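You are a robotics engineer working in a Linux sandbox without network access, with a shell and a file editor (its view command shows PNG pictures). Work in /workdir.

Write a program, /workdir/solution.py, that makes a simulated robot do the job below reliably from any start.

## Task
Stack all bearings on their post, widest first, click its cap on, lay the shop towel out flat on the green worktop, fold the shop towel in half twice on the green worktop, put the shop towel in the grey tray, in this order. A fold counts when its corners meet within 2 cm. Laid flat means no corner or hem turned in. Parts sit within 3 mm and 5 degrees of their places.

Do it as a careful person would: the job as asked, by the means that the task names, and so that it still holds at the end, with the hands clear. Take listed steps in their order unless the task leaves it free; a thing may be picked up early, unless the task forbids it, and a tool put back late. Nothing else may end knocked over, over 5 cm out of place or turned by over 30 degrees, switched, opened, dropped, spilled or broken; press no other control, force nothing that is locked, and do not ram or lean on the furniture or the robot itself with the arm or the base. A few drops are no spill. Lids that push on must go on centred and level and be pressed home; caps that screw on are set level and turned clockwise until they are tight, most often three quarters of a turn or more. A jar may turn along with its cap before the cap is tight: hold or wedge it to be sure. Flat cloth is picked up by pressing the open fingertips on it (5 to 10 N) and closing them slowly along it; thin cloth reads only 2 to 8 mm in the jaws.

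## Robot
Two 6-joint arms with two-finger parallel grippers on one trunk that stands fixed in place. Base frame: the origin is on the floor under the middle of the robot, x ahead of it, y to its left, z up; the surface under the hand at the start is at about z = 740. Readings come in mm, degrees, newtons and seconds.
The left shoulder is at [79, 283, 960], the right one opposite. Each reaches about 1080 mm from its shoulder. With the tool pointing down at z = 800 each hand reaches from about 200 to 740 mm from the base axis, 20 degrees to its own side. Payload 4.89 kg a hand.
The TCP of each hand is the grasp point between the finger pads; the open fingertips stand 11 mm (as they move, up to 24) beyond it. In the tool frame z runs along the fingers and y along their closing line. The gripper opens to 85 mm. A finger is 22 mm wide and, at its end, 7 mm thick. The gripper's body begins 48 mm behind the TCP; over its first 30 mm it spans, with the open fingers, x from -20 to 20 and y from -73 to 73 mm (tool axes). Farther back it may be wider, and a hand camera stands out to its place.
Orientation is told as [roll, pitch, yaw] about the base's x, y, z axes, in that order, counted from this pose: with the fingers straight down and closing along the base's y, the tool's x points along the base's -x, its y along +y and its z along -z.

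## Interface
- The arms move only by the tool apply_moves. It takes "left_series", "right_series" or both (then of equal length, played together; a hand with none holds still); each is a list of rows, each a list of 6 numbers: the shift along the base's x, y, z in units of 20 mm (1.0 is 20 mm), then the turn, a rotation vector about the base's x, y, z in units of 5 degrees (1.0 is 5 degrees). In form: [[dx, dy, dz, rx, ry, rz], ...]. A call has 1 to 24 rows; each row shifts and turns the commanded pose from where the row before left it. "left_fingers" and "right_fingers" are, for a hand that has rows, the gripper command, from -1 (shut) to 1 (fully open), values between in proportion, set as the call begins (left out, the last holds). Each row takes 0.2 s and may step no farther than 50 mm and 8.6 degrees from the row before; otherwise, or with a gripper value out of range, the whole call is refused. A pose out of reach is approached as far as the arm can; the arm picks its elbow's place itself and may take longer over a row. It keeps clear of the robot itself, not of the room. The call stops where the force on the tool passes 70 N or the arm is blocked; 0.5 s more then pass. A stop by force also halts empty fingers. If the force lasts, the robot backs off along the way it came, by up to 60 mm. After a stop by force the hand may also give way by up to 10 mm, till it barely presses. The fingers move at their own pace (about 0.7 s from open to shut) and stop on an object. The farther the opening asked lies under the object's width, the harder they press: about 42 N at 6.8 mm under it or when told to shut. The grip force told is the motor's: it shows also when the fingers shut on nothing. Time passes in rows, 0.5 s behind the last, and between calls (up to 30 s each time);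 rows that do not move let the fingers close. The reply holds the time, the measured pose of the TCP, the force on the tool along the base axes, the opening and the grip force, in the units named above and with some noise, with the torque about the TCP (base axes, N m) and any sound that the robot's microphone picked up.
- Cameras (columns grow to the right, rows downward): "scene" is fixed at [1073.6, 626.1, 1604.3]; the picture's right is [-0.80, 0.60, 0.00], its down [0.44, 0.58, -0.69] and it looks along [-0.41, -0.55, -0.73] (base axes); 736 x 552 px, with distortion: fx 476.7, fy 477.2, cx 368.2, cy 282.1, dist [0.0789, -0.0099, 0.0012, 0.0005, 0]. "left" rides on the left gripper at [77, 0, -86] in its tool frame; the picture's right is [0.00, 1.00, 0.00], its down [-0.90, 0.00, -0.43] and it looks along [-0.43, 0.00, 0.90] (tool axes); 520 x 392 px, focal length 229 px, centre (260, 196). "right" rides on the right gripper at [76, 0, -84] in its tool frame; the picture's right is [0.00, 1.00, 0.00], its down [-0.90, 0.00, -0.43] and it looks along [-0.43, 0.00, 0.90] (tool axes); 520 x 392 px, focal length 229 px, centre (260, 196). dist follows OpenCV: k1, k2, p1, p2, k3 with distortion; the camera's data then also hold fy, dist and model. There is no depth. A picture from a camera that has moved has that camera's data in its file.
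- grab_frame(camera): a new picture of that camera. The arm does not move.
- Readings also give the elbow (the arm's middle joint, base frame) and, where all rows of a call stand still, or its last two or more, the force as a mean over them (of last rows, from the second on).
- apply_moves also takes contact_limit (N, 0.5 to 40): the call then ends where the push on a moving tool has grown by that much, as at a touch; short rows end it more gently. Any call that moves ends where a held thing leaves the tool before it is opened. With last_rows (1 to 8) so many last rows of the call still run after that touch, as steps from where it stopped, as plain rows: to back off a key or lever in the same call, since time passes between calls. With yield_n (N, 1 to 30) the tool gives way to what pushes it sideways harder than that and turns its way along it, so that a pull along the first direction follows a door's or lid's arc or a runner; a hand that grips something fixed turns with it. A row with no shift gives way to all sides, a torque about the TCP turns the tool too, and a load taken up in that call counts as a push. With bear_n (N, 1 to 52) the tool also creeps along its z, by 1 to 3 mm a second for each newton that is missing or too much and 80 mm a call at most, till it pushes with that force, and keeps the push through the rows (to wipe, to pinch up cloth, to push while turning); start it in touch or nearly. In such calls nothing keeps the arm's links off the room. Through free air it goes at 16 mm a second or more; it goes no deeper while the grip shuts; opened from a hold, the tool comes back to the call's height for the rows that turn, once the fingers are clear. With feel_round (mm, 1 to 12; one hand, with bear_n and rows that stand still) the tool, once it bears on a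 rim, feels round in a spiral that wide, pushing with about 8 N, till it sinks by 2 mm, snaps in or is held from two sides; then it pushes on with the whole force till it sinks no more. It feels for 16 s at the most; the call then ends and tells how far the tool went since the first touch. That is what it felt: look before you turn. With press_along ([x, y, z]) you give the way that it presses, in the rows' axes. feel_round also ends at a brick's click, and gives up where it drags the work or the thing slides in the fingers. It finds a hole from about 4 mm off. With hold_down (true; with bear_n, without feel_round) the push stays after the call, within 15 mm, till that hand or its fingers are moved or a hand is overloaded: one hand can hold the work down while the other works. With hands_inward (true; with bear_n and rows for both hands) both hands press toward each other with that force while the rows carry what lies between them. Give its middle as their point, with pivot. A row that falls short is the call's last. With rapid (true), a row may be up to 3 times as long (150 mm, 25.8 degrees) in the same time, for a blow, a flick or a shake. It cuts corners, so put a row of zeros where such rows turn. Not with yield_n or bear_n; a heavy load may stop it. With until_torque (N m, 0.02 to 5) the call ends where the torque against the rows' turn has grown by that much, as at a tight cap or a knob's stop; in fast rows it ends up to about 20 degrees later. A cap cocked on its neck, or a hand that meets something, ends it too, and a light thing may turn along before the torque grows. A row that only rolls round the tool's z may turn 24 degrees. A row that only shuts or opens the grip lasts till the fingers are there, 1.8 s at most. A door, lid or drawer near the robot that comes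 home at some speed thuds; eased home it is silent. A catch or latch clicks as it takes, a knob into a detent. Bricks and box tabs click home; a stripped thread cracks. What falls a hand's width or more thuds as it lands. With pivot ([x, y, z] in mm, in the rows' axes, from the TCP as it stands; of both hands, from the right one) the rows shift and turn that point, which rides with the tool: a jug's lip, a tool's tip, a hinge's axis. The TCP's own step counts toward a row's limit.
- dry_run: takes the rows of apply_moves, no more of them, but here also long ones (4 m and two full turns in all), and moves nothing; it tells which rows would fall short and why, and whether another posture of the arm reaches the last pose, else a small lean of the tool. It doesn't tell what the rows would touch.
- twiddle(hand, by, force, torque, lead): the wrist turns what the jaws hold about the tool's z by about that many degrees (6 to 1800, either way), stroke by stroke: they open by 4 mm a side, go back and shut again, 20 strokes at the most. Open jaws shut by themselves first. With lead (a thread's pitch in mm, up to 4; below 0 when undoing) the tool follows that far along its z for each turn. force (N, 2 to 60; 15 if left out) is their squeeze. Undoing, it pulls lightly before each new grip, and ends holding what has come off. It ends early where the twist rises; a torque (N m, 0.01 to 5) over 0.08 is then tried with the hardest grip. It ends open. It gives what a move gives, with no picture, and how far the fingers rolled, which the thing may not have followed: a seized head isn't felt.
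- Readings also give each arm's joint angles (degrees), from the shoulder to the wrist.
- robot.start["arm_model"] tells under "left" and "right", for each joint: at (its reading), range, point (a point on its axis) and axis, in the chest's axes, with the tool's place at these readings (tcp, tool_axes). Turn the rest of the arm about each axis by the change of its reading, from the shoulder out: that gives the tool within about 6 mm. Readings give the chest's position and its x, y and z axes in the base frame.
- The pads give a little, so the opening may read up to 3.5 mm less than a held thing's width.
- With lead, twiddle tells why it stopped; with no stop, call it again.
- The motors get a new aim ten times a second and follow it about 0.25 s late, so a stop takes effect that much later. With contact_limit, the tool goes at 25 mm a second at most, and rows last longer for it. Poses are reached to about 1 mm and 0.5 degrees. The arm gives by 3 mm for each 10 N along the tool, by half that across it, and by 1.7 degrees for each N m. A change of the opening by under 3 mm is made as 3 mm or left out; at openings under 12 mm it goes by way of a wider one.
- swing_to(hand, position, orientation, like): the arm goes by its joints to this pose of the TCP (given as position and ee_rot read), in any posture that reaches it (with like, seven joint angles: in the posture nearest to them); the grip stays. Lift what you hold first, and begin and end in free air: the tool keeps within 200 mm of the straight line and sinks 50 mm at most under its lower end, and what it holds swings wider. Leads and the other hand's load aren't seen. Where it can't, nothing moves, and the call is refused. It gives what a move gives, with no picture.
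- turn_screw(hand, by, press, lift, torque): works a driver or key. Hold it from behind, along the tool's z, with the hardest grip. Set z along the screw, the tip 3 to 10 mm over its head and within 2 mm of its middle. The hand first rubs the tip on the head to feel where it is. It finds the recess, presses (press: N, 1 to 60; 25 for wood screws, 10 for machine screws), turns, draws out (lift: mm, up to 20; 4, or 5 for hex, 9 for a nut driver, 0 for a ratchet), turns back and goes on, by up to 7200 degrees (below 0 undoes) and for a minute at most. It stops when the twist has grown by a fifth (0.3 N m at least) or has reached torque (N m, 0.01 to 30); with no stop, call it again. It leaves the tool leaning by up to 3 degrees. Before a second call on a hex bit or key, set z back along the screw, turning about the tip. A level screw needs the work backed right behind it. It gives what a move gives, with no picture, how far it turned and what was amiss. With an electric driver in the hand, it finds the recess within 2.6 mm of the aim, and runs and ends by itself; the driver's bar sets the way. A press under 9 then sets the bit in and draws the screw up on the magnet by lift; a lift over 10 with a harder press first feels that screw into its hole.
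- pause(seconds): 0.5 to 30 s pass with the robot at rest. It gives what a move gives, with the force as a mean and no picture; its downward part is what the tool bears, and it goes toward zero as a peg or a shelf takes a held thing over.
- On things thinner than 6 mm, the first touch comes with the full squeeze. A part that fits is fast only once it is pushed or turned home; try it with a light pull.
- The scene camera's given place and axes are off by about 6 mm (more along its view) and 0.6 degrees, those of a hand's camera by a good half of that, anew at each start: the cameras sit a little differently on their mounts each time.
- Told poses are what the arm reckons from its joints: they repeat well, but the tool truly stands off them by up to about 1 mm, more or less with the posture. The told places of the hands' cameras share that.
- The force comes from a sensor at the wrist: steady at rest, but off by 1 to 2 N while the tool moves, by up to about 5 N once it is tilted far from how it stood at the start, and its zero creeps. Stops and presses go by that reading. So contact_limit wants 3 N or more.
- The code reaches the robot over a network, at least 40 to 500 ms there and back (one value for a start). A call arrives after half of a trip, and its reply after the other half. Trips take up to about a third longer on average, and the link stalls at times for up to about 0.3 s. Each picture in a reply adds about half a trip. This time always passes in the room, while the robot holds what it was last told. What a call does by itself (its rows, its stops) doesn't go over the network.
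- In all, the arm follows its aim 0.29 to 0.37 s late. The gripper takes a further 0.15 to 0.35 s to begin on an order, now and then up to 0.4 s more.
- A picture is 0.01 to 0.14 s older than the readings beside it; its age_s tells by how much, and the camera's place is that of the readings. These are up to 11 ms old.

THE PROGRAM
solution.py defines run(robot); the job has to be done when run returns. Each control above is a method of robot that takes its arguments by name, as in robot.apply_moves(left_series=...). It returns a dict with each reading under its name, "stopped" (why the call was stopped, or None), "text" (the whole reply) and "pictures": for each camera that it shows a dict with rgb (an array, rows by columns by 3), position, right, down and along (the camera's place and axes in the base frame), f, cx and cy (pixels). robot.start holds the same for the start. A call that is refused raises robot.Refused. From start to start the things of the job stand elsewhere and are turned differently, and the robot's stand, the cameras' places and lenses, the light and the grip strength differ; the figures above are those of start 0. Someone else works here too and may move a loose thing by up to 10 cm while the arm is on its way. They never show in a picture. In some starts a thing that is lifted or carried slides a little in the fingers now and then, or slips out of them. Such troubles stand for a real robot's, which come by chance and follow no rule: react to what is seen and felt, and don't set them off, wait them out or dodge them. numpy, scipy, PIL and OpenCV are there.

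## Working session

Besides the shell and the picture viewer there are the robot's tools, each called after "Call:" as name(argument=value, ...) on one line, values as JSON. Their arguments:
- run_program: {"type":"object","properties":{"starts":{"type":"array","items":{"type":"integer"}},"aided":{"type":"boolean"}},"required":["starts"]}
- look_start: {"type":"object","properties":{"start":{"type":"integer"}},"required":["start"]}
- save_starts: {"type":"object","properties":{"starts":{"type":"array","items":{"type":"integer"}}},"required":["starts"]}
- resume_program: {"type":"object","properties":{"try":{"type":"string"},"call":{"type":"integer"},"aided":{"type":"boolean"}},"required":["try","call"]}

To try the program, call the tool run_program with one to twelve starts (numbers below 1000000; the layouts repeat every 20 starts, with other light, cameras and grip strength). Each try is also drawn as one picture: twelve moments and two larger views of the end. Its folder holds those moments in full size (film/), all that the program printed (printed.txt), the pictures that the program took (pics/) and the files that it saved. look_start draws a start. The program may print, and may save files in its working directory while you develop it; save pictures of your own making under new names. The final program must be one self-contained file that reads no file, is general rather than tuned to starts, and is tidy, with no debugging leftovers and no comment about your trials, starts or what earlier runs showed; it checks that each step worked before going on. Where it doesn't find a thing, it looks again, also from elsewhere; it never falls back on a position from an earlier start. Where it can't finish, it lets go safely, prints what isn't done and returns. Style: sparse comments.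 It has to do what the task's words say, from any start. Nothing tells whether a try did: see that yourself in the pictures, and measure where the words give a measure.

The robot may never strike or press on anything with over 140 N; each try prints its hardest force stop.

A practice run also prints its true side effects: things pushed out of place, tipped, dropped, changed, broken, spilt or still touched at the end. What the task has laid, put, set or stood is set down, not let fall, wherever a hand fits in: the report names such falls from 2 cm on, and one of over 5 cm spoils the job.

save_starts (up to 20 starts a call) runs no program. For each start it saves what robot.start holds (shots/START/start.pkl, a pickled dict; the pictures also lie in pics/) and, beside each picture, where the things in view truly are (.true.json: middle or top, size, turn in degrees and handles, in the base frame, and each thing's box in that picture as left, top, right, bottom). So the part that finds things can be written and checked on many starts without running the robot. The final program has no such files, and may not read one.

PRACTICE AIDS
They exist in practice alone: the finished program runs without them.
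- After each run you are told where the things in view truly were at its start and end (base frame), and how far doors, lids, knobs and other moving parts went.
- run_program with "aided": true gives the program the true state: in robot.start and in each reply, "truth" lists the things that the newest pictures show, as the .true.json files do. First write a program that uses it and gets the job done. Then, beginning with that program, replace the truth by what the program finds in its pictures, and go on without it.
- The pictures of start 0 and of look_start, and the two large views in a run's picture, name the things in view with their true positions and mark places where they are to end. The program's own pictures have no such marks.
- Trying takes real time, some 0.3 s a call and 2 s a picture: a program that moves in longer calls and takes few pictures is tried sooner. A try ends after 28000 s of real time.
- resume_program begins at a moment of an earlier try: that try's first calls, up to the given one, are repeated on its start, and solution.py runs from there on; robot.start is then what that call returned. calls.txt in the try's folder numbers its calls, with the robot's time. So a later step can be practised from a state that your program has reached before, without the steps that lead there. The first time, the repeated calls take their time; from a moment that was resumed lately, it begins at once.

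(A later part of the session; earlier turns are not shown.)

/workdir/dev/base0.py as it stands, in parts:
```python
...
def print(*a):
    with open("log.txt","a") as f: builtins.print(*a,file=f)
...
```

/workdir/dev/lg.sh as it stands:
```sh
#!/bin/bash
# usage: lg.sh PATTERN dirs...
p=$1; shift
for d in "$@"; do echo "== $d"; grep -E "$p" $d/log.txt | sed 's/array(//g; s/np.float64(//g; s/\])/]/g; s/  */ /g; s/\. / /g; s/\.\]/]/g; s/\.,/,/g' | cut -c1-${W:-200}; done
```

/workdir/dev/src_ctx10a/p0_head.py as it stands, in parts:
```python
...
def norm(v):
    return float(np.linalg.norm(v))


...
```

Call:
run_program(starts=[0,1,2,3,5,8,9,12,15,16,17,4], aided=true)

```text
start 0: the program ran to its end; ended at 276 s after 142 calls; force stops 0; side effects: none; picture: runs/030_start0/film.png
truly, at the start (base frame, mm): white-sealed bearing middle [726.0, 240.0, 755.0], turned -90.0 degrees; black-sealed bearing middle [644.0, 118.0, 756.0], turned -90.0 degrees; blue-sealed bearing middle [611.0, 220.0, 756.0], turned -28.0 degrees; red-sealed bearing middle [723.0, 87.0, 755.0], turned 39.0 degrees; green-sealed bearing middle [612.0, 293.0, 752.0], turned -130.0 degrees; orange-sealed bearing middle [736.0, 170.0, 754.0], turned -90.0 degrees; brown-sealed bearing middle [676.0, 180.0, 753.0], turned -90.0 degrees; keeper cap middle [478.0, 225.0, 758.0], turned 77.0 degrees; shop towel middle [712.0, -206.0, 761.0], its own corners [[684.0, -205.0, 741.0], [627.0, -290.0, 759.0], [769.0, -255.0, 741.0], [806.0, -76.0, 744.0]], 25% lying open; green worktop top [797.0, -210.0, 740.0], turned -90.0 degrees; grey tray top [603.0, -550.0, 744.0], turned -84.0 degrees; bearing post middle [523.0, 140.0, 804.0], turned -90.0 degrees; bearing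 board middle [608.0, 180.0, 744.0], turned -90.0 degrees
truly, at the end (base frame, mm): white-sealed bearing middle [726.0, 240.0, 755.0], turned -90.0 degrees; black-sealed bearing middle [644.0, 118.0, 756.0], turned -90.0 degrees; blue-sealed bearing middle [611.0, 220.0, 756.0], turned -28.0 degrees; red-sealed bearing middle [723.0, 87.0, 755.0], turned 39.0 degrees; green-sealed bearing middle [612.0, 293.0, 752.0], turned -130.0 degrees; orange-sealed bearing middle [736.0, 170.0, 754.0], turned -90.0 degrees; brown-sealed bearing middle [676.0, 180.0, 753.0], turned -90.0 degrees; keeper cap middle [478.0, 225.0, 758.0], turned 77.0 degrees; shop towel middle [597.0, -71.0, 747.0], its own corners [[805.0, -94.0, 742.0], [447.0, -164.0, 756.0], [457.0, -185.0, 744.0], [805.0, -92.0, 742.0]], 41% lying open; green worktop top [797.0, -210.0, 740.0], turned -90.0 degrees; grey tray top [604.0, -554.0, 744.0], turned -83.0 degrees; bearing board middle [608.0, 180.0, 744.0], turned -90.0 degrees; bearing post middle [523.0, 140.0, 804.0], turned -90.0 degrees

start 1: the program ran to its end; ended at 522 s after 268 calls; force stops 0; side effects: none; picture: runs/030_start1/film.png
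truly, at the start (base frame, mm): white-sealed bearing middle [695.0, 232.0, 755.0], turned -102.0 degrees; black-sealed bearing middle [604.0, 28.0, 756.0], turned -74.0 degrees; blue-sealed bearing middle [526.0, 245.0, 753.0], turned -24.0 degrees; red-sealed bearing middle [559.0, 122.0, 755.0], turned 10.0 degrees; green-sealed bearing middle [500.0, 171.0, 754.0], turned -156.0 degrees; orange-sealed bearing middle [698.0, 89.0, 754.0], turned -36.0 degrees; brown-sealed bearing middle [681.0, 39.0, 753.0], turned -177.0 degrees; keeper cap middle [386.0, 146.0, 749.0], turned 171.0 degrees; shop towel middle [576.0, -219.0, 758.0], its own corners [[554.0, -201.0, 741.0], [458.0, -262.0, 744.0], [622.0, -320.0, 741.0], [694.0, -107.0, 741.0]], 29% lying open; green worktop top [747.0, -260.0, 740.0], turned -90.0 degrees; grey tray top [513.0, -576.0, 744.0], turned -93.0 degrees; new copper coil middle [708.0, 610.0, 759.0], turned -90.0 degrees; wing nut middle [768.0, 747.0, 867.0], turned -90.0 degrees; red scrap tray middle [828.0, 580.0, 757.0], turned -90.0 degrees; bearing post middle [473.0, 90.0, 804.0], turned -90.0 degrees; volute cover middle [754.0, 800.0, 875.0], turned -90.0 degrees
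truly, at the end (base frame, mm): white-sealed bearing middle [695.0, 232.0, 755.0], turned -102.0 degrees; black-sealed bearing middle [604.0, 28.0, 756.0], turned -74.0 degrees; blue-sealed bearing middle [526.0, 245.0, 753.0], turned -24.0 degrees; red-sealed bearing middle [559.0, 122.0, 755.0], turned 10.0 degrees; green-sealed bearing middle [500.0, 171.0, 754.0], turned -156.0 degrees; orange-sealed bearing middle [698.0, 89.0, 754.0], turned -36.0 degrees; brown-sealed bearing middle [681.0, 39.0, 753.0], turned -177.0 degrees; keeper cap middle [386.0, 146.0, 749.0], turned 171.0 degrees; shop towel middle [632.0, -200.0, 741.0], its own corners [[825.0, -395.0, 743.0], [435.0, -392.0, 741.0], [437.0, 0.0, 741.0], [818.0, -19.0, 750.0]], 100% lying open; green worktop top [747.0, -260.0, 740.0], turned -90.0 degrees; grey tray top [513.0, -576.0, 744.0], turned -93.0 degrees; blue t-shirt middle [845.0, -622.0, 784.0], its own corners (two of the hem, then the upper outer ends) [[751.0, -630.0, 743.0], [855.0, -604.0, 742.0], [764.0, -748.0, 752.0], [776.0, -563.0, 741.0]], the middle of its top edge [954.0, -654.0, 744.0], 12% lying open; bearing board middle [558.0, 130.0, 744.0], turned -90.0 degrees; bearing post middle [473.0, 90.0, 804.0], turned -90.0 degrees; grey tray middle [513.0, -576.0, 757.0], turned -93.0 degrees

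start 2: the program ran to its end; ended at 342 s after 233 calls; force stops 0; side effects: none; picture: runs/030_start2/film.png
truly, at the start (base frame, mm): white-sealed bearing middle [666.0, 263.0, 755.0], turned 95.0 degrees; black-sealed bearing middle [561.0, 139.0, 756.0], turned 62.0 degrees; blue-sealed bearing middle [547.0, 315.0, 756.0], turned -107.0 degrees; red-sealed bearing middle [592.0, 227.0, 755.0], turned -4.0 degrees; green-sealed bearing middle [442.0, 344.0, 751.0], turned 29.0 degrees; orange-sealed bearing middle [511.0, 231.0, 754.0], turned 171.0 degrees; brown-sealed bearing middle [349.0, 197.0, 753.0], turned -15.0 degrees; keeper cap middle [469.0, 111.0, 749.0], turned 68.0 degrees; shop towel middle [592.0, -116.0, 762.0], its own corners [[568.0, -95.0, 741.0], [487.0, -162.0, 748.0], [619.0, -210.0, 741.0], [732.0, -49.0, 744.0]], 25% lying open; green worktop top [697.0, -160.0, 740.0], turned -90.0 degrees; grey tray top [513.0, -452.0, 744.0], turned -98.0 degrees; bearing post middle [423.0, 190.0, 804.0], turned -90.0 degrees; bearing board middle [508.0, 230.0, 744.0], turned -90.0 degrees
truly, at the end (base frame, mm): black-sealed bearing middle [561.0, 139.0, 756.0], turned 62.0 degrees; red-sealed bearing middle [592.0, 227.0, 755.0], turned -4.0 degrees; orange-sealed bearing middle [511.0, 231.0, 754.0], turned 171.0 degrees; brown-sealed bearing middle [349.0, 197.0, 753.0], turned -15.0 degrees; keeper cap middle [467.0, 113.0, 749.0], turned 65.0 degrees; shop towel middle [498.0, -462.0, 748.0], its own corners [[386.0, -541.0, 746.0], [400.0, -540.0, 763.0], [394.0, -526.0, 761.0], [414.0, -558.0, 745.0]], 27% lying open; green worktop top [697.0, -160.0, 740.0], turned -90.0 degrees; grey tray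 top [513.0, -452.0, 744.0], turned -98.0 degrees; blue t-shirt middle [795.0, -523.0, 784.0], its own corners (two of the hem, then the upper outer ends) [[701.0, -530.0, 743.0], [805.0, -504.0, 742.0], [714.0, -648.0, 752.0], [726.0, -463.0, 741.0]], the middle of its top edge [904.0, -554.0, 744.0], 12% lying open; grey tray middle [513.0, -452.0, 757.0], turned -98.0 degrees; bearing board middle [508.0, 230.0, 744.0], turned -90.0 degrees; bearing post middle [423.0, 190.0, 804.0], turned -90.0 degrees

start 3: the program ran to its end; ended at 268 s after 173 calls; force stops 0; side effects: none; picture: runs/030_start3/film.png
truly, at the start (base frame, mm): white-sealed bearing middle [422.0, 139.0, 755.0], turned -42.0 degrees; black-sealed bearing middle [586.0, 1.0, 756.0], turned -104.0 degrees; blue-sealed bearing middle [593.0, 161.0, 756.0], turned 147.0 degrees; red-sealed bearing middle [698.0, -3.0, 755.0], turned -157.0 degrees; green-sealed bearing middle [510.0, 170.0, 754.0], turned 81.0 degrees; orange-sealed bearing middle [686.0, 70.0, 754.0], turned -90.0 degrees; brown-sealed bearing middle [584.0, 91.0, 753.0], turned -154.0 degrees; keeper cap middle [731.0, 176.0, 749.0], turned -28.0 degrees; shop towel middle [639.0, -328.0, 760.0], its own corners [[608.0, -322.0, 741.0], [528.0, -388.0, 742.0], [689.0, -396.0, 744.0], [767.0, -225.0, 741.0]], 27% lying open; green worktop top [747.0, -310.0, 740.0], turned -90.0 degrees; grey tray top [555.0, -615.0, 744.0], turned -109.0 degrees; bearing board middle [558.0, 80.0, 744.0], turned -90.0 degrees; bearing post middle [473.0, 40.0, 804.0], turned -90.0 degrees
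truly, at the end (base frame, mm): white-sealed bearing middle [422.0, 139.0, 755.0], turned -42.0 degrees; black-sealed bearing middle [586.0, 1.0, 756.0], turned -104.0 degrees; blue-sealed bearing middle [593.0, 161.0, 756.0], turned 147.0 degrees; red-sealed bearing middle [424.0, 455.0, 759.0], turned -129.0 degrees; green-sealed bearing middle [510.0, 170.0, 754.0], turned 81.0 degrees; orange-sealed bearing middle [686.0, 70.0, 754.0], turned -90.0 degrees; brown-sealed bearing middle [584.0, 91.0, 753.0], turned -154.0 degrees; keeper cap middle [731.0, 176.0, 749.0], turned -28.0 degrees; shop towel middle [444.0, 423.0, 755.0], its own corners [[439.0, 361.0, 742.0], [448.0, 533.0, 754.0], [402.0, 418.0, 760.0], [365.0, 433.0, 774.0]], 18% lying open; green worktop top [747.0, -310.0, 740.0], turned -90.0 degrees; grey tray top [555.0, -615.0, 744.0], turned -109.0 degrees; bearing post middle [473.0, 40.0, 804.0], turned -90.0 degrees; grey tray middle [555.0, -615.0, 757.0], turned -109.0 degrees; bearing board middle [558.0, 80.0, 744.0], turned -90.0 degrees

start 5: the program ran to its end; ended at 476 s after 283 calls; force stops 0; side effects: none; picture: runs/030_start5/film.png
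truly, at the start (base frame, mm): white-sealed bearing middle [629.0, 293.0, 753.0], turned 16.0 degrees; black-sealed bearing middle [507.0, 121.0, 755.0], turned 37.0 degrees; blue-sealed bearing middle [492.0, 292.0, 756.0], turned -90.0 degrees; red-sealed bearing middle [580.0, 158.0, 755.0], turned -90.0 degrees; green-sealed bearing middle [362.0, 321.0, 754.0], turned -95.0 degrees; orange-sealed bearing middle [586.0, 220.0, 754.0], turned -90.0 degrees; brown-sealed bearing middle [454.0, 211.0, 753.0], turned -85.0 degrees; keeper cap middle [278.0, 225.0, 752.0], turned 87.0 degrees; shop towel middle [543.0, -176.0, 759.0], its own corners [[511.0, -161.0, 741.0], [433.0, -213.0, 746.0], [586.0, -268.0, 741.0], [681.0, -70.0, 741.0]], 28% lying open; green worktop top [647.0, -160.0, 740.0], turned -90.0 degrees; grey tray top [450.0, -506.0, 744.0], turned -116.0 degrees; new copper coil middle [608.0, 710.0, 759.0], turned -90.0 degrees; bearing post middle [373.0, 190.0, 804.0], turned -90.0 degrees; bearing board middle [458.0, 230.0, 744.0], turned -90.0 degrees; red scrap tray middle [728.0, 680.0, 757.0], turned -90.0 degrees
truly, at the end (base frame, mm): white-sealed bearing middle [629.0, 293.0, 753.0], turned 16.0 degrees; black-sealed bearing middle [507.0, 121.0, 755.0], turned 37.0 degrees; blue-sealed bearing middle [492.0, 292.0, 756.0], turned -90.0 degrees; red-sealed bearing middle [580.0, 158.0, 755.0], turned -90.0 degrees; green-sealed bearing middle [362.0, 321.0, 754.0], turned -95.0 degrees; orange-sealed bearing middle [586.0, 220.0, 754.0], turned -90.0 degrees; brown-sealed bearing middle [454.0, 211.0, 753.0], turned -85.0 degrees; keeper cap middle [278.0, 225.0, 752.0], turned 87.0 degrees; shop towel middle [464.0, -522.0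, 749.0], its own corners [[495.0, -639.0, 747.0], [490.0, -645.0, 745.0], [491.0, -659.0, 754.0], [485.0, -628.0, 762.0]], 27% lying open; green worktop top [647.0, -160.0, 740.0], turned -90.0 degrees; grey tray top [450.0, -506.0, 744.0], turned -116.0 degrees; blue t-shirt middle [745.0, -522.0, 784.0], its own corners (two of the hem, then the upper outer ends) [[651.0, -530.0, 743.0], [755.0, -504.0, 742.0], [664.0, -648.0, 752.0], [676.0, -463.0, 741.0]], the middle of its top edge [854.0, -554.0, 744.0], 12% lying open; grey tray middle [450.0, -506.0, 757.0], turned -116.0 degrees; bearing board middle [458.0, 230.0, 744.0], turned -90.0 degrees; bearing post middle [373.0, 190.0, 804.0], turned -90.0 degrees; new copper coil middle [608.0, 710.0, 759.0], turned -90.0 degrees

start 8: the program ran to its end; ended at 395 s after 225 calls; force stops 0; side effects: none; picture: runs/030_start8/film.png
truly, at the start (base frame, mm): white-sealed bearing middle [669.0, 271.0, 755.0], turned -104.0 degrees; black-sealed bearing middle [594.0, 118.0, 756.0], turned -90.0 degrees; blue-sealed bearing middle [533.0, 284.0, 756.0], turned -159.0 degrees; red-sealed bearing middle [699.0, 111.0, 755.0], turned -36.0 degrees; green-sealed bearing middle [533.0, 217.0, 754.0], turned 171.0 degrees; orange-sealed bearing middle [686.0, 170.0, 754.0], turned -90.0 degrees; brown-sealed bearing middle [615.0, 187.0, 753.0], turned 148.0 degrees; keeper cap middle [452.0, 304.0, 752.0], turned 9.0 degrees; shop towel middle [601.0, -164.0, 760.0], its own corners [[575.0, -146.0, 741.0], [493.0, -213.0, 742.0], [653.0, -260.0, 742.0], [745.0, -53.0, 741.0]], 27% lying open; green worktop top [747.0, -210.0, 740.0], turned -90.0 degrees; grey tray top [556.0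, -565.0, 744.0], turned -117.0 degrees; new copper coil middle [708.0, 660.0, 759.0], turned -90.0 degrees; red scrap tray middle [828.0, 630.0, 757.0], turned -90.0 degrees; wing nut middle [768.0, 797.0, 867.0], turned -90.0 degrees; bearing post middle [473.0, 140.0, 804.0], turned -90.0 degrees; bearing board middle [558.0, 180.0, 744.0], turned -90.0 degrees
truly, at the end (base frame, mm): white-sealed bearing middle [669.0, 271.0, 755.0], turned -104.0 degrees; black-sealed bearing middle [594.0, 118.0, 756.0], turned -90.0 degrees; red-sealed bearing middle [699.0, 111.0, 755.0], turned -36.0 degrees; orange-sealed bearing middle [686.0, 170.0, 754.0], turned -90.0 degrees; brown-sealed bearing middle [615.0, 187.0, 753.0], turned 148.0 degrees; shop towel middle [559.0, -589.0, 748.0], its own corners [[600.0, -701.0, 745.0], [605.0, -699.0, 747.0], [605.0, -719.0, 745.0], [613.0, -713.0, 747.0]], 27% lying open; green worktop top [747.0, -210.0, 740.0], turned -90.0 degrees; grey tray top [556.0, -565.0, 744.0], turned -117.0 degrees; blue t-shirt middle [845.0, -572.0, 784.0], its own corners (two of the hem, then the upper outer ends) [[751.0, -580.0, 743.0], [855.0, -554.0, 742.0], [764.0, -698.0, 752.0], [776.0, -513.0, 741.0]], the middle of its top edge [954.0, -604.0, 744.0], 12% lying open; grey tray middle [556.0, -565.0, 757.0], turned -117.0 degrees; bearing post middle [473.0, 140.0, 804.0], turned -90.0 degrees; bearing board middle [558.0, 180.0, 744.0], turned -90.0 degrees; new copper coil middle [708.0, 660.0, 759.0], turned -90.0 degrees

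start 9: the program ran to its end; ended at 710 s after 436 calls; force stops 0; side effects: none; picture: runs/030_start9/film.png
truly, at the start (base frame, mm): white-sealed bearing middle [576.0, 240.0, 755.0], turned -90.0 degrees; black-sealed bearing middle [462.0, 104.0, 756.0], turned 154.0 degrees; blue-sealed bearing middle [495.0, 292.0, 754.0], turned -112.0 degrees; red-sealed bearing middle [563.0, 77.0, 755.0], turned 36.0 degrees; green-sealed bearing middle [291.0, 186.0, 752.0], turned -65.0 degrees; orange-sealed bearing middle [586.0, 170.0, 754.0], turned -90.0 degrees; brown-sealed bearing middle [487.0, 189.0, 753.0], turned 47.0 degrees; keeper cap middle [622.0, 295.0, 753.0], turned 85.0 degrees; shop towel middle [564.0, -126.0, 759.0], its own corners [[536.0, -137.0, 741.0], [503.0, -233.0, 741.0], [659.0, -168.0, 757.0], [611.0, 42.0, 741.0]], 29% lying open; green worktop top [647.0, -210.0, 740.0], turned -90.0 degrees; grey tray top [474.0, -513.0, 744.0], turned -90.0 degrees; bearing board middle [458.0, 180.0, 744.0], turned -90.0 degrees; bearing post middle [373.0, 140.0, 804.0], turned -90.0 degrees; new copper coil middle [608.0, 660.0, 759.0], turned -90.0 degrees
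truly, at the end (base frame, mm): white-sealed bearing middle [576.0, 240.0, 755.0], turned -90.0 degrees; black-sealed bearing middle [462.0, 104.0, 756.0], turned 154.0 degrees; blue-sealed bearing middle [495.0, 292.0, 754.0], turned -112.0 degrees; red-sealed bearing middle [563.0, 77.0, 755.0], turned 36.0 degrees; green-sealed bearing middle [291.0, 186.0, 752.0], turned -65.0 degrees; orange-sealed bearing middle [586.0, 170.0, 754.0], turned -90.0 degrees; brown-sealed bearing middle [487.0, 189.0, 753.0], turned 47.0 degrees; keeper cap middle [622.0, 295.0, 753.0], turned 85.0 degrees; shop towel middle [478.0, -505.0, 758.0], its own corners [[359.0, -624.0, 748.0], [397.0, -632.0, 748.0], [582.0, -375.0, 741.0], [369.0, -596.0, 745.0]], 32% lying open; green worktop top [647.0, -210.0, 740.0], turned -90.0 degrees; grey tray top [474.0, -513.0, 744.0], turned -90.0 degrees; blue t-shirt middle [745.0, -572.0, 784.0], its own corners (two of the hem, then the upper outer ends) [[651.0, -580.0, 743.0], [755.0, -554.0, 742.0], [664.0, -698.0, 752.0], [676.0, -513.0, 741.0]], the middle of its top edge [854.0, -604.0, 744.0], 12% lying open; grey tray middle [474.0, -513.0, 757.0], turned -90.0 degrees; new copper coil middle [608.0, 660.0, 759.0], turned -90.0 degrees; bearing board middle [458.0, 180.0, 744.0], turned -90.0 degrees; bearing post middle [373.0, 140.0, 804.0], turned -90.0 degrees

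start 12: the program ran to its end; ended at 488 s after 300 calls; force stops 0; side effects: none; picture: runs/030_start12/film.png
truly, at the start (base frame, mm): white-sealed bearing middle [599.0, 308.0, 755.0], turned -46.0 degrees; black-sealed bearing middle [494.0, 134.0, 756.0], turned -11.0 degrees; blue-sealed bearing middle [504.0, 318.0, 756.0], turned -111.0 degrees; red-sealed bearing middle [580.0, 158.0, 755.0], turned -90.0 degrees; green-sealed bearing middle [363.0, 267.0, 754.0], turned 28.0 degrees; orange-sealed bearing middle [586.0, 220.0, 754.0], turned -90.0 degrees; brown-sealed bearing middle [526.0, 230.0, 753.0], turned -90.0 degrees; keeper cap middle [282.0, 240.0, 752.0], turned 91.0 degrees; shop towel middle [492.0, -133.0, 760.0], its own corners [[463.0, -139.0, 741.0], [420.0, -234.0, 742.0], [568.0, -192.0, 741.0], [549.0, 1.0, 742.0]], 24% lying open; green worktop top [647.0, -160.0, 740.0], turned -90.0 degrees; grey tray top [457.0, -462.0, 744.0], turned -60.0 degrees; bearing board middle [458.0, 230.0, 744.0], turned -90.0 degrees; bearing post middle [373.0, 190.0, 804.0], turned -90.0 degrees; new copper coil middle [608.0, 710.0, 759.0], turned -90.0 degrees
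truly, at the end (base frame, mm): white-sealed bearing middle [599.0, 308.0, 755.0], turned -46.0 degrees; black-sealed bearing middle [495.0, 134.0, 756.0], turned -11.0 degrees; blue-sealed bearing middle [504.0, 318.0, 756.0], turned -111.0 degrees; red-sealed bearing middle [580.0, 158.0, 755.0], turned -90.0 degrees; green-sealed bearing middle [363.0, 267.0, 754.0], turned 28.0 degrees; orange-sealed bearing middle [586.0, 220.0, 754.0], turned -90.0 degrees; brown-sealed bearing middle [526.0, 230.0, 753.0], turned -90.0 degrees; keeper cap middle [282.0, 240.0, 752.0], turned 91.0 degrees; shop towel middle [498.0, -404.0, 759.0], its own corners [[319.0, -460.0, 746.0], [327.0, -451.0, 745.0], [589.0, -229.0, 741.0], [603.0, -228.0, 741.0]], 33% lying open; green worktop top [647.0, -160.0, 740.0], turned -90.0 degrees; grey tray top [457.0, -462.0, 744.0], turned -60.0 degrees; blue t-shirt middle [745.0, -522.0, 784.0], its own corners (two of the hem, then the upper outer ends) [[651.0, -530.0, 743.0], [755.0, -504.0, 742.0], [664.0, -648.0, 752.0], [676.0, -463.0, 741.0]], the middle of its top edge [854.0, -554.0, 744.0], 12% lying open; grey tray middle [457.0, -462.0, 757.0], turned -60.0 degrees; bearing board middle [458.0, 230.0, 744.0], turned -90.0 degrees; bearing post middle [373.0, 190.0, 804.0], turned -90.0 degrees; new copper coil middle [608.0, 710.0, 759.0], turned -90.0 degrees

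start 15: the program ran to its end; ended at 516 s after 262 calls; force stops 0; side effects: towel tray was pushed out of place; picture: runs/030_start15/film.png
truly, at the start (base frame, mm): white-sealed bearing middle [638.0, 195.0, 755.0], turned 85.0 degrees; black-sealed bearing middle [513.0, 76.0, 756.0], turned -38.0 degrees; blue-sealed bearing middle [546.0, 250.0, 752.0], turned -113.0 degrees; red-sealed bearing middle [656.0, 62.0, 755.0], turned 72.0 degrees; green-sealed bearing middle [441.0, 192.0, 754.0], turned 151.0 degrees; orange-sealed bearing middle [636.0, 120.0, 754.0], turned -90.0 degrees; brown-sealed bearing middle [576.0, 130.0, 753.0], turned -90.0 degrees; keeper cap middle [339.0, 105.0, 754.0], turned -49.0 degrees; shop towel middle [608.0, -220.0, 760.0], its own corners [[592.0, -190.0, 741.0], [500.0, -257.0, 747.0], [664.0, -311.0, 743.0], [720.0, -120.0, 741.0]], 26% lying open; green worktop top [697.0, -260.0, 740.0], turned -90.0 degrees; grey tray top [523.0, -551.0, 744.0], turned -77.0 degrees; new copper coil middle [658.0, 610.0, 759.0], turned -90.0 degrees; bearing post middle [423.0, 90.0, 804.0], turned -90.0 degrees; red scrap tray middle [778.0, 580.0, 757.0], turned -90.0 degrees; bearing board middle [508.0, 130.0, 744.0], turned -90.0 degrees
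truly, at the end (base frame, mm): white-sealed bearing middle [638.0, 195.0, 755.0], turned 85.0 degrees; black-sealed bearing middle [513.0, 76.0, 756.0], turned -38.0 degrees; blue-sealed bearing middle [546.0, 250.0, 752.0], turned -113.0 degrees; red-sealed bearing middle [656.0, 62.0, 755.0], turned 72.0 degrees; green-sealed bearing middle [441.0, 192.0, 754.0], turned 151.0 degrees; orange-sealed bearing middle [636.0, 120.0, 754.0], turned -90.0 degrees; brown-sealed bearing middle [576.0, 130.0, 753.0], turned -90.0 degrees; keeper cap middle [339.0, 105.0, 754.0], turned -49.0 degrees; shop towel middle [633.0, -198.0, 750.0], its own corners [[819.0, -365.0, 764.0], [467.0, -405.0, 747.0], [432.0, -19.0, 743.0], [803.0, -25.0, 752.0]], 94% lying open; green worktop top [697.0, -260.0, 740.0], turned -90.0 degrees; grey tray top [718.0, -329.0, 744.0], turned 142.0 degrees; grey tray middle [718.0, -329.0, 757.0], turned 142.0 degrees; blue t-shirt middle [795.0, -623.0, 784.0], its own corners (two of the hem, then the upper outer ends) [[702.0, -630.0, 744.0], [805.0, -604.0, 742.0], [714.0, -748.0, 752.0], [726.0, -563.0, 741.0]], the middle of its top edge [904.0, -654.0, 744.0], 12% lying open; bearing board middle [508.0, 130.0, 744.0], turned -90.0 degrees; bearing post middle [423.0, 90.0, 804.0], turned -90.0 degrees

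start 16: the program ran to its end; ended at 524 s after 309 calls; force stops 0; side effects: none; picture: runs/030_start16/film.png
truly, at the start (base frame, mm): white-sealed bearing middle [622.0, 348.0, 755.0], turned -20.0 degrees; black-sealed bearing middle [574.0, 215.0, 756.0], turned -18.0 degrees; blue-sealed bearing middle [527.0, 352.0, 756.0], turned -138.0 degrees; red-sealed bearing middle [684.0, 196.0, 755.0], turned 12.0 degrees; green-sealed bearing middle [392.0, 306.0, 752.0], turned -8.0 degrees; orange-sealed bearing middle [686.0, 270.0, 754.0], turned -90.0 degrees; brown-sealed bearing middle [626.0, 280.0, 753.0], turned -90.0 degrees; keeper cap middle [416.0, 356.0, 758.0], turned 14.0 degrees; shop towel middle [653.0, -65.0, 761.0], its own corners [[623.0, -74.0, 741.0], [595.0, -176.0, 745.0], [728.0, -124.0, 741.0], [730.0, 77.0, 741.0]], 24% lying open; green worktop top [747.0, -110.0, 740.0], turned -90.0 degrees; grey tray top [588.0, -474.0, 744.0], turned -89.0 degrees; bearing post middle [473.0, 240.0, 804.0], turned -90.0 degrees; bearing board middle [558.0, 280.0, 744.0], turned -90.0 degrees
truly, at the end (base frame, mm): white-sealed bearing middle [622.0, 348.0, 755.0], turned -20.0 degrees; black-sealed bearing middle [574.0, 215.0, 756.0], turned -18.0 degrees; blue-sealed bearing middle [527.0, 352.0, 756.0], turned -138.0 degrees; red-sealed bearing middle [684.0, 196.0, 755.0], turned 12.0 degrees; green-sealed bearing middle [392.0, 306.0, 752.0], turned -8.0 degrees; orange-sealed bearing middle [686.0, 270.0, 754.0], turned -90.0 degrees; brown-sealed bearing middle [626.0, 280.0, 753.0], turned -90.0 degrees; keeper cap middle [416.0, 356.0, 758.0], turned 14.0 degrees; shop towel middle [568.0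, -401.0, 752.0], its own corners [[703.0, -570.0, 749.0], [694.0, -562.0, 748.0], [519.0, -297.0, 741.0], [520.0, -321.0, 741.0]], 44% lying open; green worktop top [747.0, -110.0, 740.0], turned -90.0 degrees; grey tray top [588.0, -474.0, 744.0], turned -89.0 degrees; blue t-shirt middle [845.0, -472.0, 784.0], its own corners (two of the hem, then the upper outer ends) [[751.0, -480.0, 743.0], [855.0, -454.0, 742.0], [764.0, -598.0, 752.0], [776.0, -413.0, 741.0]], the middle of its top edge [954.0, -504.0, 744.0], 12% lying open; grey tray middle [588.0, -474.0, 757.0], turned -89.0 degrees; bearing post middle [473.0, 240.0, 804.0], turned -90.0 degrees; bearing board middle [558.0, 280.0, 744.0], turned -90.0 degrees

start 17: the program ran to its end; ended at 467 s after 274 calls; force stops 0; side effects: none; picture: runs/030_start17/film.png
truly, at the start (base frame, mm): white-sealed bearing middle [591.0, 167.0, 755.0], turned 127.0 degrees; black-sealed bearing middle [461.0, 118.0, 756.0], turned -153.0 degrees; blue-sealed bearing middle [487.0, 222.0, 756.0], turned -14.0 degrees; red-sealed bearing middle [580.0, 58.0, 755.0], turned -90.0 degrees; green-sealed bearing middle [382.0, 170.0, 754.0], turned 148.0 degrees; orange-sealed bearing middle [524.0, 50.0, 754.0], turned -73.0 degrees; brown-sealed bearing middle [448.0, 49.0, 753.0], turned 92.0 degrees; keeper cap middle [305.0, 231.0, 758.0], turned 76.0 degrees; shop towel middle [539.0, -252.0, 759.0], its own corners [[508.0, -239.0, 741.0], [444.0, -332.0, 746.0], [589.0, -308.0, 741.0], [655.0, -112.0, 741.0]], 29% lying open; green worktop top [647.0, -260.0, 740.0], turned -90.0 degrees; grey tray top [453.0, -546.0, 744.0], turned -76.0 degrees; bearing post middle [373.0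, 90.0, 804.0], turned -90.0 degrees; bearing board middle [458.0, 130.0, 744.0], turned -90.0 degrees; new copper coil middle [608.0, 610.0, 759.0], turned -90.0 degrees
truly, at the end (base frame, mm): white-sealed bearing middle [591.0, 167.0, 755.0], turned 127.0 degrees; black-sealed bearing middle [461.0, 118.0, 756.0], turned -153.0 degrees; blue-sealed bearing middle [487.0, 222.0, 756.0], turned -14.0 degrees; red-sealed bearing middle [580.0, 58.0, 755.0], turned -90.0 degrees; green-sealed bearing middle [382.0, 170.0, 754.0], turned 148.0 degrees; orange-sealed bearing middle [524.0, 50.0, 754.0], turned -73.0 degrees; brown-sealed bearing middle [448.0, 49.0, 753.0], turned 92.0 degrees; keeper cap middle [305.0, 231.0, 758.0], turned 76.0 degrees; shop towel middle [426.0, -550.0, 748.0], its own corners [[308.0, -501.0, 749.0], [308.0, -495.0, 750.0], [304.0, -487.0, 745.0], [315.0, -530.0, 749.0]], 27% lying open; green worktop top [647.0, -260.0, 740.0], turned -90.0 degrees; grey tray top [453.0, -546.0, 744.0], turned -76.0 degrees; blue t-shirt middle [745.0, -622.0, 784.0], its own corners (two of the hem, then the upper outer ends) [[651.0, -630.0, 743.0], [755.0, -604.0, 742.0], [664.0, -748.0, 752.0], [676.0, -563.0, 741.0]], the middle of its top edge [854.0, -654.0, 744.0], 12% lying open; new copper coil middle [608.0, 610.0, 759.0], turned -90.0 degrees; grey tray middle [453.0, -546.0, 757.0], turned -76.0 degrees; red scrap tray middle [728.0, 580.0, 757.0], turned -90.0 degrees

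start 4: the program ran to its end; ended at 349 s after 225 calls; force stops 0; side effects: none; picture: runs/030_start4/film.png
truly, at the start (base frame, mm): white-sealed bearing middle [707.0, 297.0, 755.0], turned -76.0 degrees; black-sealed bearing middle [612.0, 143.0, 756.0], turned 31.0 degrees; blue-sealed bearing middle [592.0, 292.0, 756.0], turned -90.0 degrees; red-sealed bearing middle [680.0, 158.0, 755.0], turned -90.0 degrees; green-sealed bearing middle [522.0, 330.0, 754.0], turned 2.0 degrees; orange-sealed bearing middle [686.0, 220.0, 754.0], turned -90.0 degrees; brown-sealed bearing middle [599.0, 229.0, 753.0], turned -147.0 degrees; keeper cap middle [474.0, 269.0, 758.0], turned -70.0 degrees; shop towel middle [598.0, -145.0, 760.0], its own corners [[555.0, -148.0, 741.0], [485.0, -186.0, 741.0], [654.0, -265.0, 745.0], [731.0, -59.0, 741.0]], 30% lying open; green worktop top [747.0, -160.0, 740.0], turned -90.0 degrees; grey tray top [536.0, -504.0, 744.0], turned -100.0 degrees; bearing post middle [473.0, 190.0, 804.0], turned -90.0 degrees; bearing board middle [558.0, 230.0, 744.0], turned -90.0 degrees
truly, at the end (base frame, mm): white-sealed bearing middle [707.0, 297.0, 755.0], turned -76.0 degrees; black-sealed bearing middle [612.0, 143.0, 756.0], turned 31.0 degrees; blue-sealed bearing middle [592.0, 292.0, 756.0], turned -90.0 degrees; red-sealed bearing middle [680.0, 158.0, 755.0], turned -90.0 degrees; green-sealed bearing middle [522.0, 330.0, 754.0], turned 2.0 degrees; orange-sealed bearing middle [686.0, 220.0, 754.0], turned -90.0 degrees; brown-sealed bearing middle [599.0, 229.0, 753.0], turned -147.0 degrees; keeper cap middle [474.0, 269.0, 758.0], turned -70.0 degrees; shop towel middle [555.0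, -483.0, 757.0], its own corners [[649.0, -370.0, 742.0], [437.0, -591.0, 753.0], [415.0, -588.0, 756.0], [547.0, -580.0, 775.0]], 32% lying open; green worktop top [747.0, -160.0, 740.0], turned -90.0 degrees; grey tray top [536.0, -504.0, 744.0], turned -100.0 degrees; blue t-shirt middle [845.0, -522.0, 784.0], its own corners (two of the hem, then the upper outer ends) [[751.0, -530.0, 743.0], [855.0, -504.0, 742.0], [764.0, -648.0, 752.0], [776.0, -463.0, 741.0]], the middle of its top edge [954.0, -554.0, 744.0], 12% lying open; grey tray middle [536.0, -504.0, 757.0], turned -100.0 degrees; bearing post middle [473.0, 190.0, 804.0], turned -90.0 degrees; bearing board middle [558.0, 230.0, 744.0], turned -90.0 degrees
```

```bash
cd /workdir; W=110 dev/lg.sh "^(fold|HALF|QUART|FLAT|GAPS (fold|sm|slid|tray|pinch)|STOW|.*Unfinished:|.*Error)" runs/030_start* | sed 's/GAPS //' | awk '/^==/{printf "\n%s ",$2; next}{printf "%s; ",$0}' | sed 's/ 179[0-9.]*;/;/g; s/\[ /[/g' | cut -c1-620
```

```text
runs/030_start0 FLAT 148.8; fold 1 near [(-135, 20), (136, 20)]; fold1 [6 17 382 387 388 393] 0.49; smoothed1 [10 26 377 386 387 396] 0.51; HALF True; slid [2 26 360 360 365 365] 0.41; QUARTER False; STOWED None; 
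runs/030_start1 <run_path>.Unfinished: the towel does not lie flat; 
runs/030_start12 FLAT 281.5; fold 1 None; fold 1 far [(-44, 10), (46, 20)]; fold1 [7 28 370 370 382 382] 0.5; smoothed1 [7 21 379 382 383 386] 0.5; HALF True; slid [4 21 385 387 388 390] 0.51; fold 2 far [(-44, 20), (46, 20)]; fold2 [10 12 19 20 22 25] 0.26; smoothed2 [9 10 10 15 18 22] 0.26; QUARTER True; pinched [8 8 15 19 21 24] 0.25; tray [12 14 343 355 355 367] 0.33; STOWED False; 
runs/030_start15 <run_path>.Unfinished: the towel does not lie flat; 
runs/030_start16 FLAT 307.5; fold 1 near [(-137, 20), (135, 20)]; fold1 [4 5 380 382 383 385] 0.5; smoothed1 [3 5 385 387 387 389] 0.51; HALF True; slid [2 6 382 383 384 385] 0.5; fold 2 far [(-47, 20), (44, 20)]; fold2 [4 8 8 18 22 23] 0.27; smoothed2 [5 8 8 18 22 23] 0.27; QUARTER True; pinched [8 16 17 23 30 34] 0.26; tray [12 24 297 309 318 329] 0.44; STOWED False; 
runs/030_start17 FLAT 247.2; fold 1 None; fold 1 far [(-45, 20), (45, 20)]; fold1 [5 7 385 387 392 393] 0.51; smoothed1 [5 7 385 387 392 393] 0.51; HALF True; slid [5 7 385 387 391 393] 0.51; fold 2 far [(-45, 20), (46, 20)]; fold2 [5 7 7 20 26 26] 0.26; smoothed2 [8 8 9 25 28 32] 0.26; QUARTER True; pinched [8 9 9 29 34 37] 0.25; tray [6 10 15 30 36 45] 0.27; STOWED True; 
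runs/030_start2 FLAT 139.7; fold 1 near [(-135, 20), (134, 20)]; fold1 [17 35 362 373 384 395] 0.51; smoothed1 [18 20 374 384 385 395] 0.51; HALF True; slid [19 20 372 382 382 392] 0.51; fold 2 far [(-45, 20), (44, 20)]; fold2 [18 19 21 21 29 35] 0.27; smoothed2 [18 18 21 22 29 36] 0.27; QUARTER True; pinched [5 6 11 21 27 32] 0.25; tray [15 22 23 29 33 41] 0.27; STOWED True; 
runs/030_start3 <run_path>.Unfinished: the towel is not in sight; 
runs/030_start4 FLAT 130.9; fold 1 near [(-136, 20), (136, 20)]; fold1 [8 29 372 380 381 389] 0.5; smoothed1 [8 20 379 381 387 389] 0.5; HALF True; slid [8 20 375 376 382 383] 0.5; fold 2 far [(-46, 20), (44, 20)]; fold2 [5 16 20 60 61 73] 0.26; smoothed2 [5 16 20 60 61 73] 0.26; QUARTER True; pinched [26 26 39 47 65 66] 0.25; tray [22 113 134 236 306 320] 0.32; STOWED False; 
runs/030_start5 FLAT 268.2; fold 1 near [(-136, 20), (136, 20)]; fold1 [14 20 372 383 385 396] 0.51; smoothed1 [11 19 377 386 391 400] 0.51; HALF True; slid [11 18 352 354 361 363] 0.48; fold 2 far [(-45, 20), (46, 20)]; fold2 [4 6 9 45 47 47] 0.25; smoothed2 [4 6 9 31 33 34] 0.25; QUARTER True; pinched [7 10 12 13 23 25] 0.24; tray [8 17 21 22 25 33] 0.27; STOWED True; 
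runs/030_start8 FLAT 150.9; fold 1 near [(-136, 20), (135, 20)]; fold1 [10 19 371 378 382 389] 0.5; smoothed1 [6 13 381 386 387 392] 0.5; HALF True; slid [5 12 378 382 384 388] 0.5; fold 2 far [(-45, 20), (46, 20)]; fold2 [6 7 11 12 13 18] 0.25; smoothed2 [4 11 13 15 16 17] 0.26; QUARTER True; pinched [2 4 5 6 7 7] 0.25; tray [6 10 16 18 19 20] 0.27; STOWED True; 
runs/030_start9 FLAT 510.8; fold 1 near [(-137, 20), (135, 20)]; fold1 [5 8 381 383 388 390] 0.5; smoothed1 [4 7 382 384 388 390] 0.5; HALF True; slid [5 6 379 380 384 385] 0.5; fold 2 far [(-46, 20), (44, 20)]; fold2 [4 10 12 20 21 24] 0.26; smoothed2 [4 10 12 20 21 24] 0.26; QUARTER True; pinched [6 27 27 27 31 43] 0.26; tray [30 39 46 307 317 334] 0.32; STOWED False; 
```

```bash
cd /workdir && cat > dev/t_fold2.py <<'E'
import re,sys,ast,numpy as np
np.set_printoptions(precision=0,suppress=True,linewidth=200)
num=lambda s:[float(x) for x in re.findall(r'-?\d+\.?\d*',s.replace('float64',''))]
for R in sys.argv[2:]:
    L=open(R+'/log.txt').read().split('\n'); on=False; T=[]; info=[]
    for l in L:
        if re.match(r'fold %s (near|far)'%sys.argv[1],l): on=True; T=[]; info=[]
        elif on and l.startswith(('HALF','QUARTER')): break
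        elif on:
            m=re.match(r'\s*TRUE (\w+) (\[\[.*\]\])',l)
            if m: T.append((m[1],np.array(ast.literal_eval(m[2]),float)))
            if l.startswith(('   seen','   landed','   tips')): info.append(re.sub(r'\s+',' ',l.replace('array','').replace('np.float64','').replace('(','').replace(')','')))
    if len(T)<5: continue
    C0=T[0][1]; C1=T[2][1]; mov=np.argsort(-np.linalg.norm(C1-C0,axis=1))[:2]
    print('==',R[5:],'movers',mov)
    ref=T[3][1][[i for i in range(4) if i not in mov]]; 
    for tag,C in T:
        if tag in('seen','pinched') and C is not T[2][1]:
            print('  %-8s'%tag,' '.join('%s%d%s'%('M' if i in mov else 't',i,(C[i]-C0[i])*(1,1,0)+(0,0,C[i][2]-741)) for i in np.argsort([i not in mov for i in range(4)],kind='stable')))
        else: print('  %-8s'%tag,' '.join('%s%d%s'%('M' if i in mov else 't',i,C[i]-(0,0,741)) for i in np.argsort([i not in mov for i in range(4)],kind='stable')))
    for i in info[1:]: print('     ',i[:170])
E
python3 dev/t_fold2.py 2 runs/030_start{12,16,17,2,4,5,8,9} | grep -v "^  seen .*M.\[0. 0" | sed 's/\. / /g; s/\.\]/]/g; s/  */ /g; s/\[ /[/g'
```

```text
== 030_start12 movers [1 0]
 pinched M0[-9 -11 9] M1[2 -4 24] t2[18 2 8] t3[14 -1 12]
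 seen M0[522 63 55] M1[512 58 70] t2[444 76 8] t3[438 70 12]
 landed M0[473 62 22] M1[461 58 37] t2[444 76 8] t3[438 71 12]
 survey M0[458 60 7] M1[438 59 9] t2[444 77 6] t3[436 71 9]
 survey M0[433 63 8] M1[431 58 1] t2[443 77 2] t3[435 72 4]
 tips [806.3 71.6 749.1] [805 -98.4 750.8] 2.0 4.0 [1.3 -12.3 -0.5]
 seen [421.5, 78.1], [22.5, nan], 5, [521.3, 62.3, 795.4], 2.0 [426.8, -122.1], [12.5, -1.5], 3, [526.3, -102.3, 794.2], 3.3 [1.4 -4.6 0.3]
 landed [444 , 78.1], [472 , 60.7, 762.7], 1.5 [439.3, -121.8], [467 , -104.8, 762.7], 3.3 [-0.2 -5.8 0.7]
== 030_start16 movers [1 0]
 pinched M0[-23 4 20] M1[-10 13 19] t2[5 4 0] t3[6 4 1]
 seen M0[541 -98 65] M1[524 -81 64] t2[442 -96 0] t3[441 -98 1]
 landed M0[476 -98 33] M1[459 -82 32] t2[442 -97 0] t3[441 -98 1]
 survey M0[423 -109 3] M1[439 -94 7] t2[442 -97 0] t3[439 -100 1]
 survey M0[423 -109 4] M1[439 -94 7] t2[442 -97 0] t3[439 -100 2]
 tips [812.9 71.5 748.8] [809.5 -85.8 749 ] 2.9 2.9 [-0.5 -20.1 -0.7]
 seen [428 , 95.7], [18.5, 6.5], 0, [529.1, 73.4, 795.1], 2.9 [428 , -105.6], [8.5, nan], 9, [528.4, -82.7, 794.5], 2.9 [0 -9.4 0.4]
 landed [446.5, 96.1], [473.5, 72.5, 762.9], 2.9 [436.5, -105.5], [464.4, -82.4, 762.7], 2.9 [-1 -8.2 0.3]
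== 030_start17 movers [0 3]
 pinched M0[-15 -16 32] M3[-11 -14 18] t1[10 -1 3] t2[10 -1 0]
 seen M0[529 -29 76] M3[526 -38 63] t1[445 -24 3] t2[439 -21 0]
 landed M0[474 -28 44] M3[472 -38 32] t1[444 -24 3] t2[439 -21 0]
 survey M0[437 -25 3] M3[462 -31 7] t1[444 -24 3] t2[439 -21 0]
 survey M0[434 -32 3] M3[440 -56 5] t1[442 -28 4] t2[436 -25 0]
 tips [808.6 -36.4 749.4] [814.1 -197.5 749.9] 2.4 2.4 [0.4 -18.1 0 ]
 seen [428.4, -19.3], [18.5, nan], 3, [528.6, -37.4, 794.2], 2.4 [433.2, -216.7], [13.5, nan], 2, [532.9, -197.4, 794.2], 2.4 [0.5 -6.1 -0.1]
 landed [446.9, -19 ], [475.1, -38 , 763 ], 2.4 [446.7, -216.6], [473.4, -196.3, 763.2], 2.4 [0 -4.3 0 ]
== 030_start2 movers [2 3]
 pinched M2[-4 10 13] M3[-6 12 18] t0[7 7 2] t1[10 7 18]
 seen M2[522 -88 59] M3[532 -99 63] t0[437 -105 2] t1[450 -100 18]
 landed M2[472 -87 27] M3[482 -99 31] t0[437 -105 2] t1[450 -100 18]
 survey M2[439 -85 8] M3[464 -110 11] t0[437 -105 2] t1[449 -102 16]
 survey M2[439 -85 8] M3[464 -111 9] t0[437 -105 2] t1[449 -103 15]
 tips [811.1 65.3 748.8] [810.7 -95.9 749.4] 2.5 2.2 [0.3 -18 0 ]
 seen [425.8, 86.2], [14.5, -2.5], 3, [526.8, 66.1, 794.9], 2.5 [428 , -112.1], [23., nan], 6, [528 , -92.7, 794.3], 1.4 [-0.2 -7.1 -0.4]
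 landed [440.3, 86.2], [468.4, 66.9, 763.3], 2.5 [451 , -111.7], [478.4, -91.2, 763.3], 1.4 [0.3 -7.3 0.4]
== 030_start4 movers [2 3]
 pinched M2[-9 20 12] M3[-5 14 21] t0[6 8 0] t1[8 8 19]
 seen M2[530 -97 53] M3[529 -100 62] t0[444 -111 0] t1[447 -105 19]
 landed M2[471 -101 22] M3[470 -104 29] t0[445 -112 0] t1[448 -106 19]
 survey M2[426 -111 6] M3[493 -96 32] t0[445 -111 0] t1[442 -113 4]
 survey M2[426 -111 6] M3[493 -96 32] t0[445 -111 0] t1[442 -113 4]
 tips [813 64.7 753.5] [808.6 -100 753.3] 2.4 2.4 [-0.8 -13.5 0.3]
 seen [428.3, 74.8], [15.5, nan], 2, [528 , 57 , 795.8], 2.4 [433.4, -123.1], [12 , 6.5], 7, [531.5, -100 , 794.8], 2.4 [-0.4 -9.4 0.6]
 landed [443.8, 75.4], [473.2, 59 , 762.7], 2.4 [445.4, -122.5], [473 , -103.7, 762.9], 2.4 [0.2 -8.1 0.8]
== 030_start5 movers [2 3]
 pinched M2[1 16 28] M3[-5 6 7] t0[-6 6 4] t1[-7 4 4]
 seen M2[538 -110 71] M3[557 -116 51] t0[455 -141 4] t1[455 -132 4]
 landed M2[479 -117 41] M3[500 -120 22] t0[451 -144 4] t1[447 -136 5]
 survey M2[447 -140 3] M3[479 -109 18] t0[451 -144 3] t1[447 -136 2]
 survey M2[446 -140 3] M3[467 -117 15] t0[451 -144 3] t1[446 -136 2]
 tips [805.1 67.2 749.2] [813.4 -98.2 748.5] 6.1 3.2 [-0.3 -9.8 -0.5]
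 seen [422 , 48.5], [10 , 1.5], 4, [523.7, 39.6, 795.1], 2.5 [458.8, -142.4], [nan, 2.5], 1, [549.4, -112.3, 792.6], 2.9 [0.5 -7.3 -0.2]
 landed [431.8, 50.2], [462.7, 39.5, 762.9], 2.9 [468.5, -139.8], [491.6, -116.4, 762.7], 3.2 [0.8 -8.4 -0.6]
== 030_start8 movers [2 3]
 pinched M2[-14 18 25] M3[-10 16 16] t0[8 7 8] t1[9 7 17]
 seen M2[528 -154 69] M3[528 -151 61] t0[444 -162 8] t1[451 -156 17]
 landed M2[465 -157 37] M3[465 -153 29] t0[444 -162 8] t1[451 -156 17]
 survey M2[436 -164 14] M3[453 -157 12] t0[443 -162 6] t1[447 -161 11]
 survey M2[432 -170 0] M3[437 -178 6] t0[443 -163 0] t1[446 -165 2]
 tips [808.1 17.1 749.1] [807.4 -145.5 749.6] 2.9 3.6 [0.4 -21.6 0.3]
 seen [424 , 23.8], [20.5, nan], 3, [526.3, 9.2, 795 ], 2.9 [435.9, -173.7], [7.5, 3.5], 5, [532.1, -152.7, 794.2], 2.3 [1.2 -7.6 0.7]
 landed [444.5, 24.7], [473.1, 7.4, 762.6], 2.9 [443.4, -173.4], [470.5, -153.9, 762.5], 2.3 [0.4 -6.7 1.2]
== 030_start9 movers [0 1]
 pinched M0[-9 16 29] M1[-8 11 17] t2[6 5 4] t3[7 4 5]
 seen M0[528 -153 73] M1[533 -153 62] t2[440 -162 3] t3[441 -158 5]
 landed M0[467 -154 41] M1[472 -152 31] t2[440 -162 3] t3[440 -158 5]
 survey M0[438 -170 5] M1[460 -161 6] t2[440 -162 0] t3[440 -159 2]
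 survey M0[438 -170 5] M1[460 -161 6] t2[440 -162 0] t3[440 -159 2]
 tips [808.9 14.4 748.7] [809.7 -146.9 749.4] 2.9 2.9 [0.6 -19.8 0.1]
 seen [425.5, 30.2], [12.5, nan], 2, [526.9, 10.9, 794.7], 2.3 [431.9, -170.1], [12.5, nan], 6, [530.7, -148.4, 793.9], 2.3 [1.9 -7 0.2]
 landed [438 , 30.3], [466.1, 10.3, 762.9], 2.3 [444.4, -169.5], [470.6, -147.4, 763 ], 2.3 [1.3 -5.2 0.9]
```

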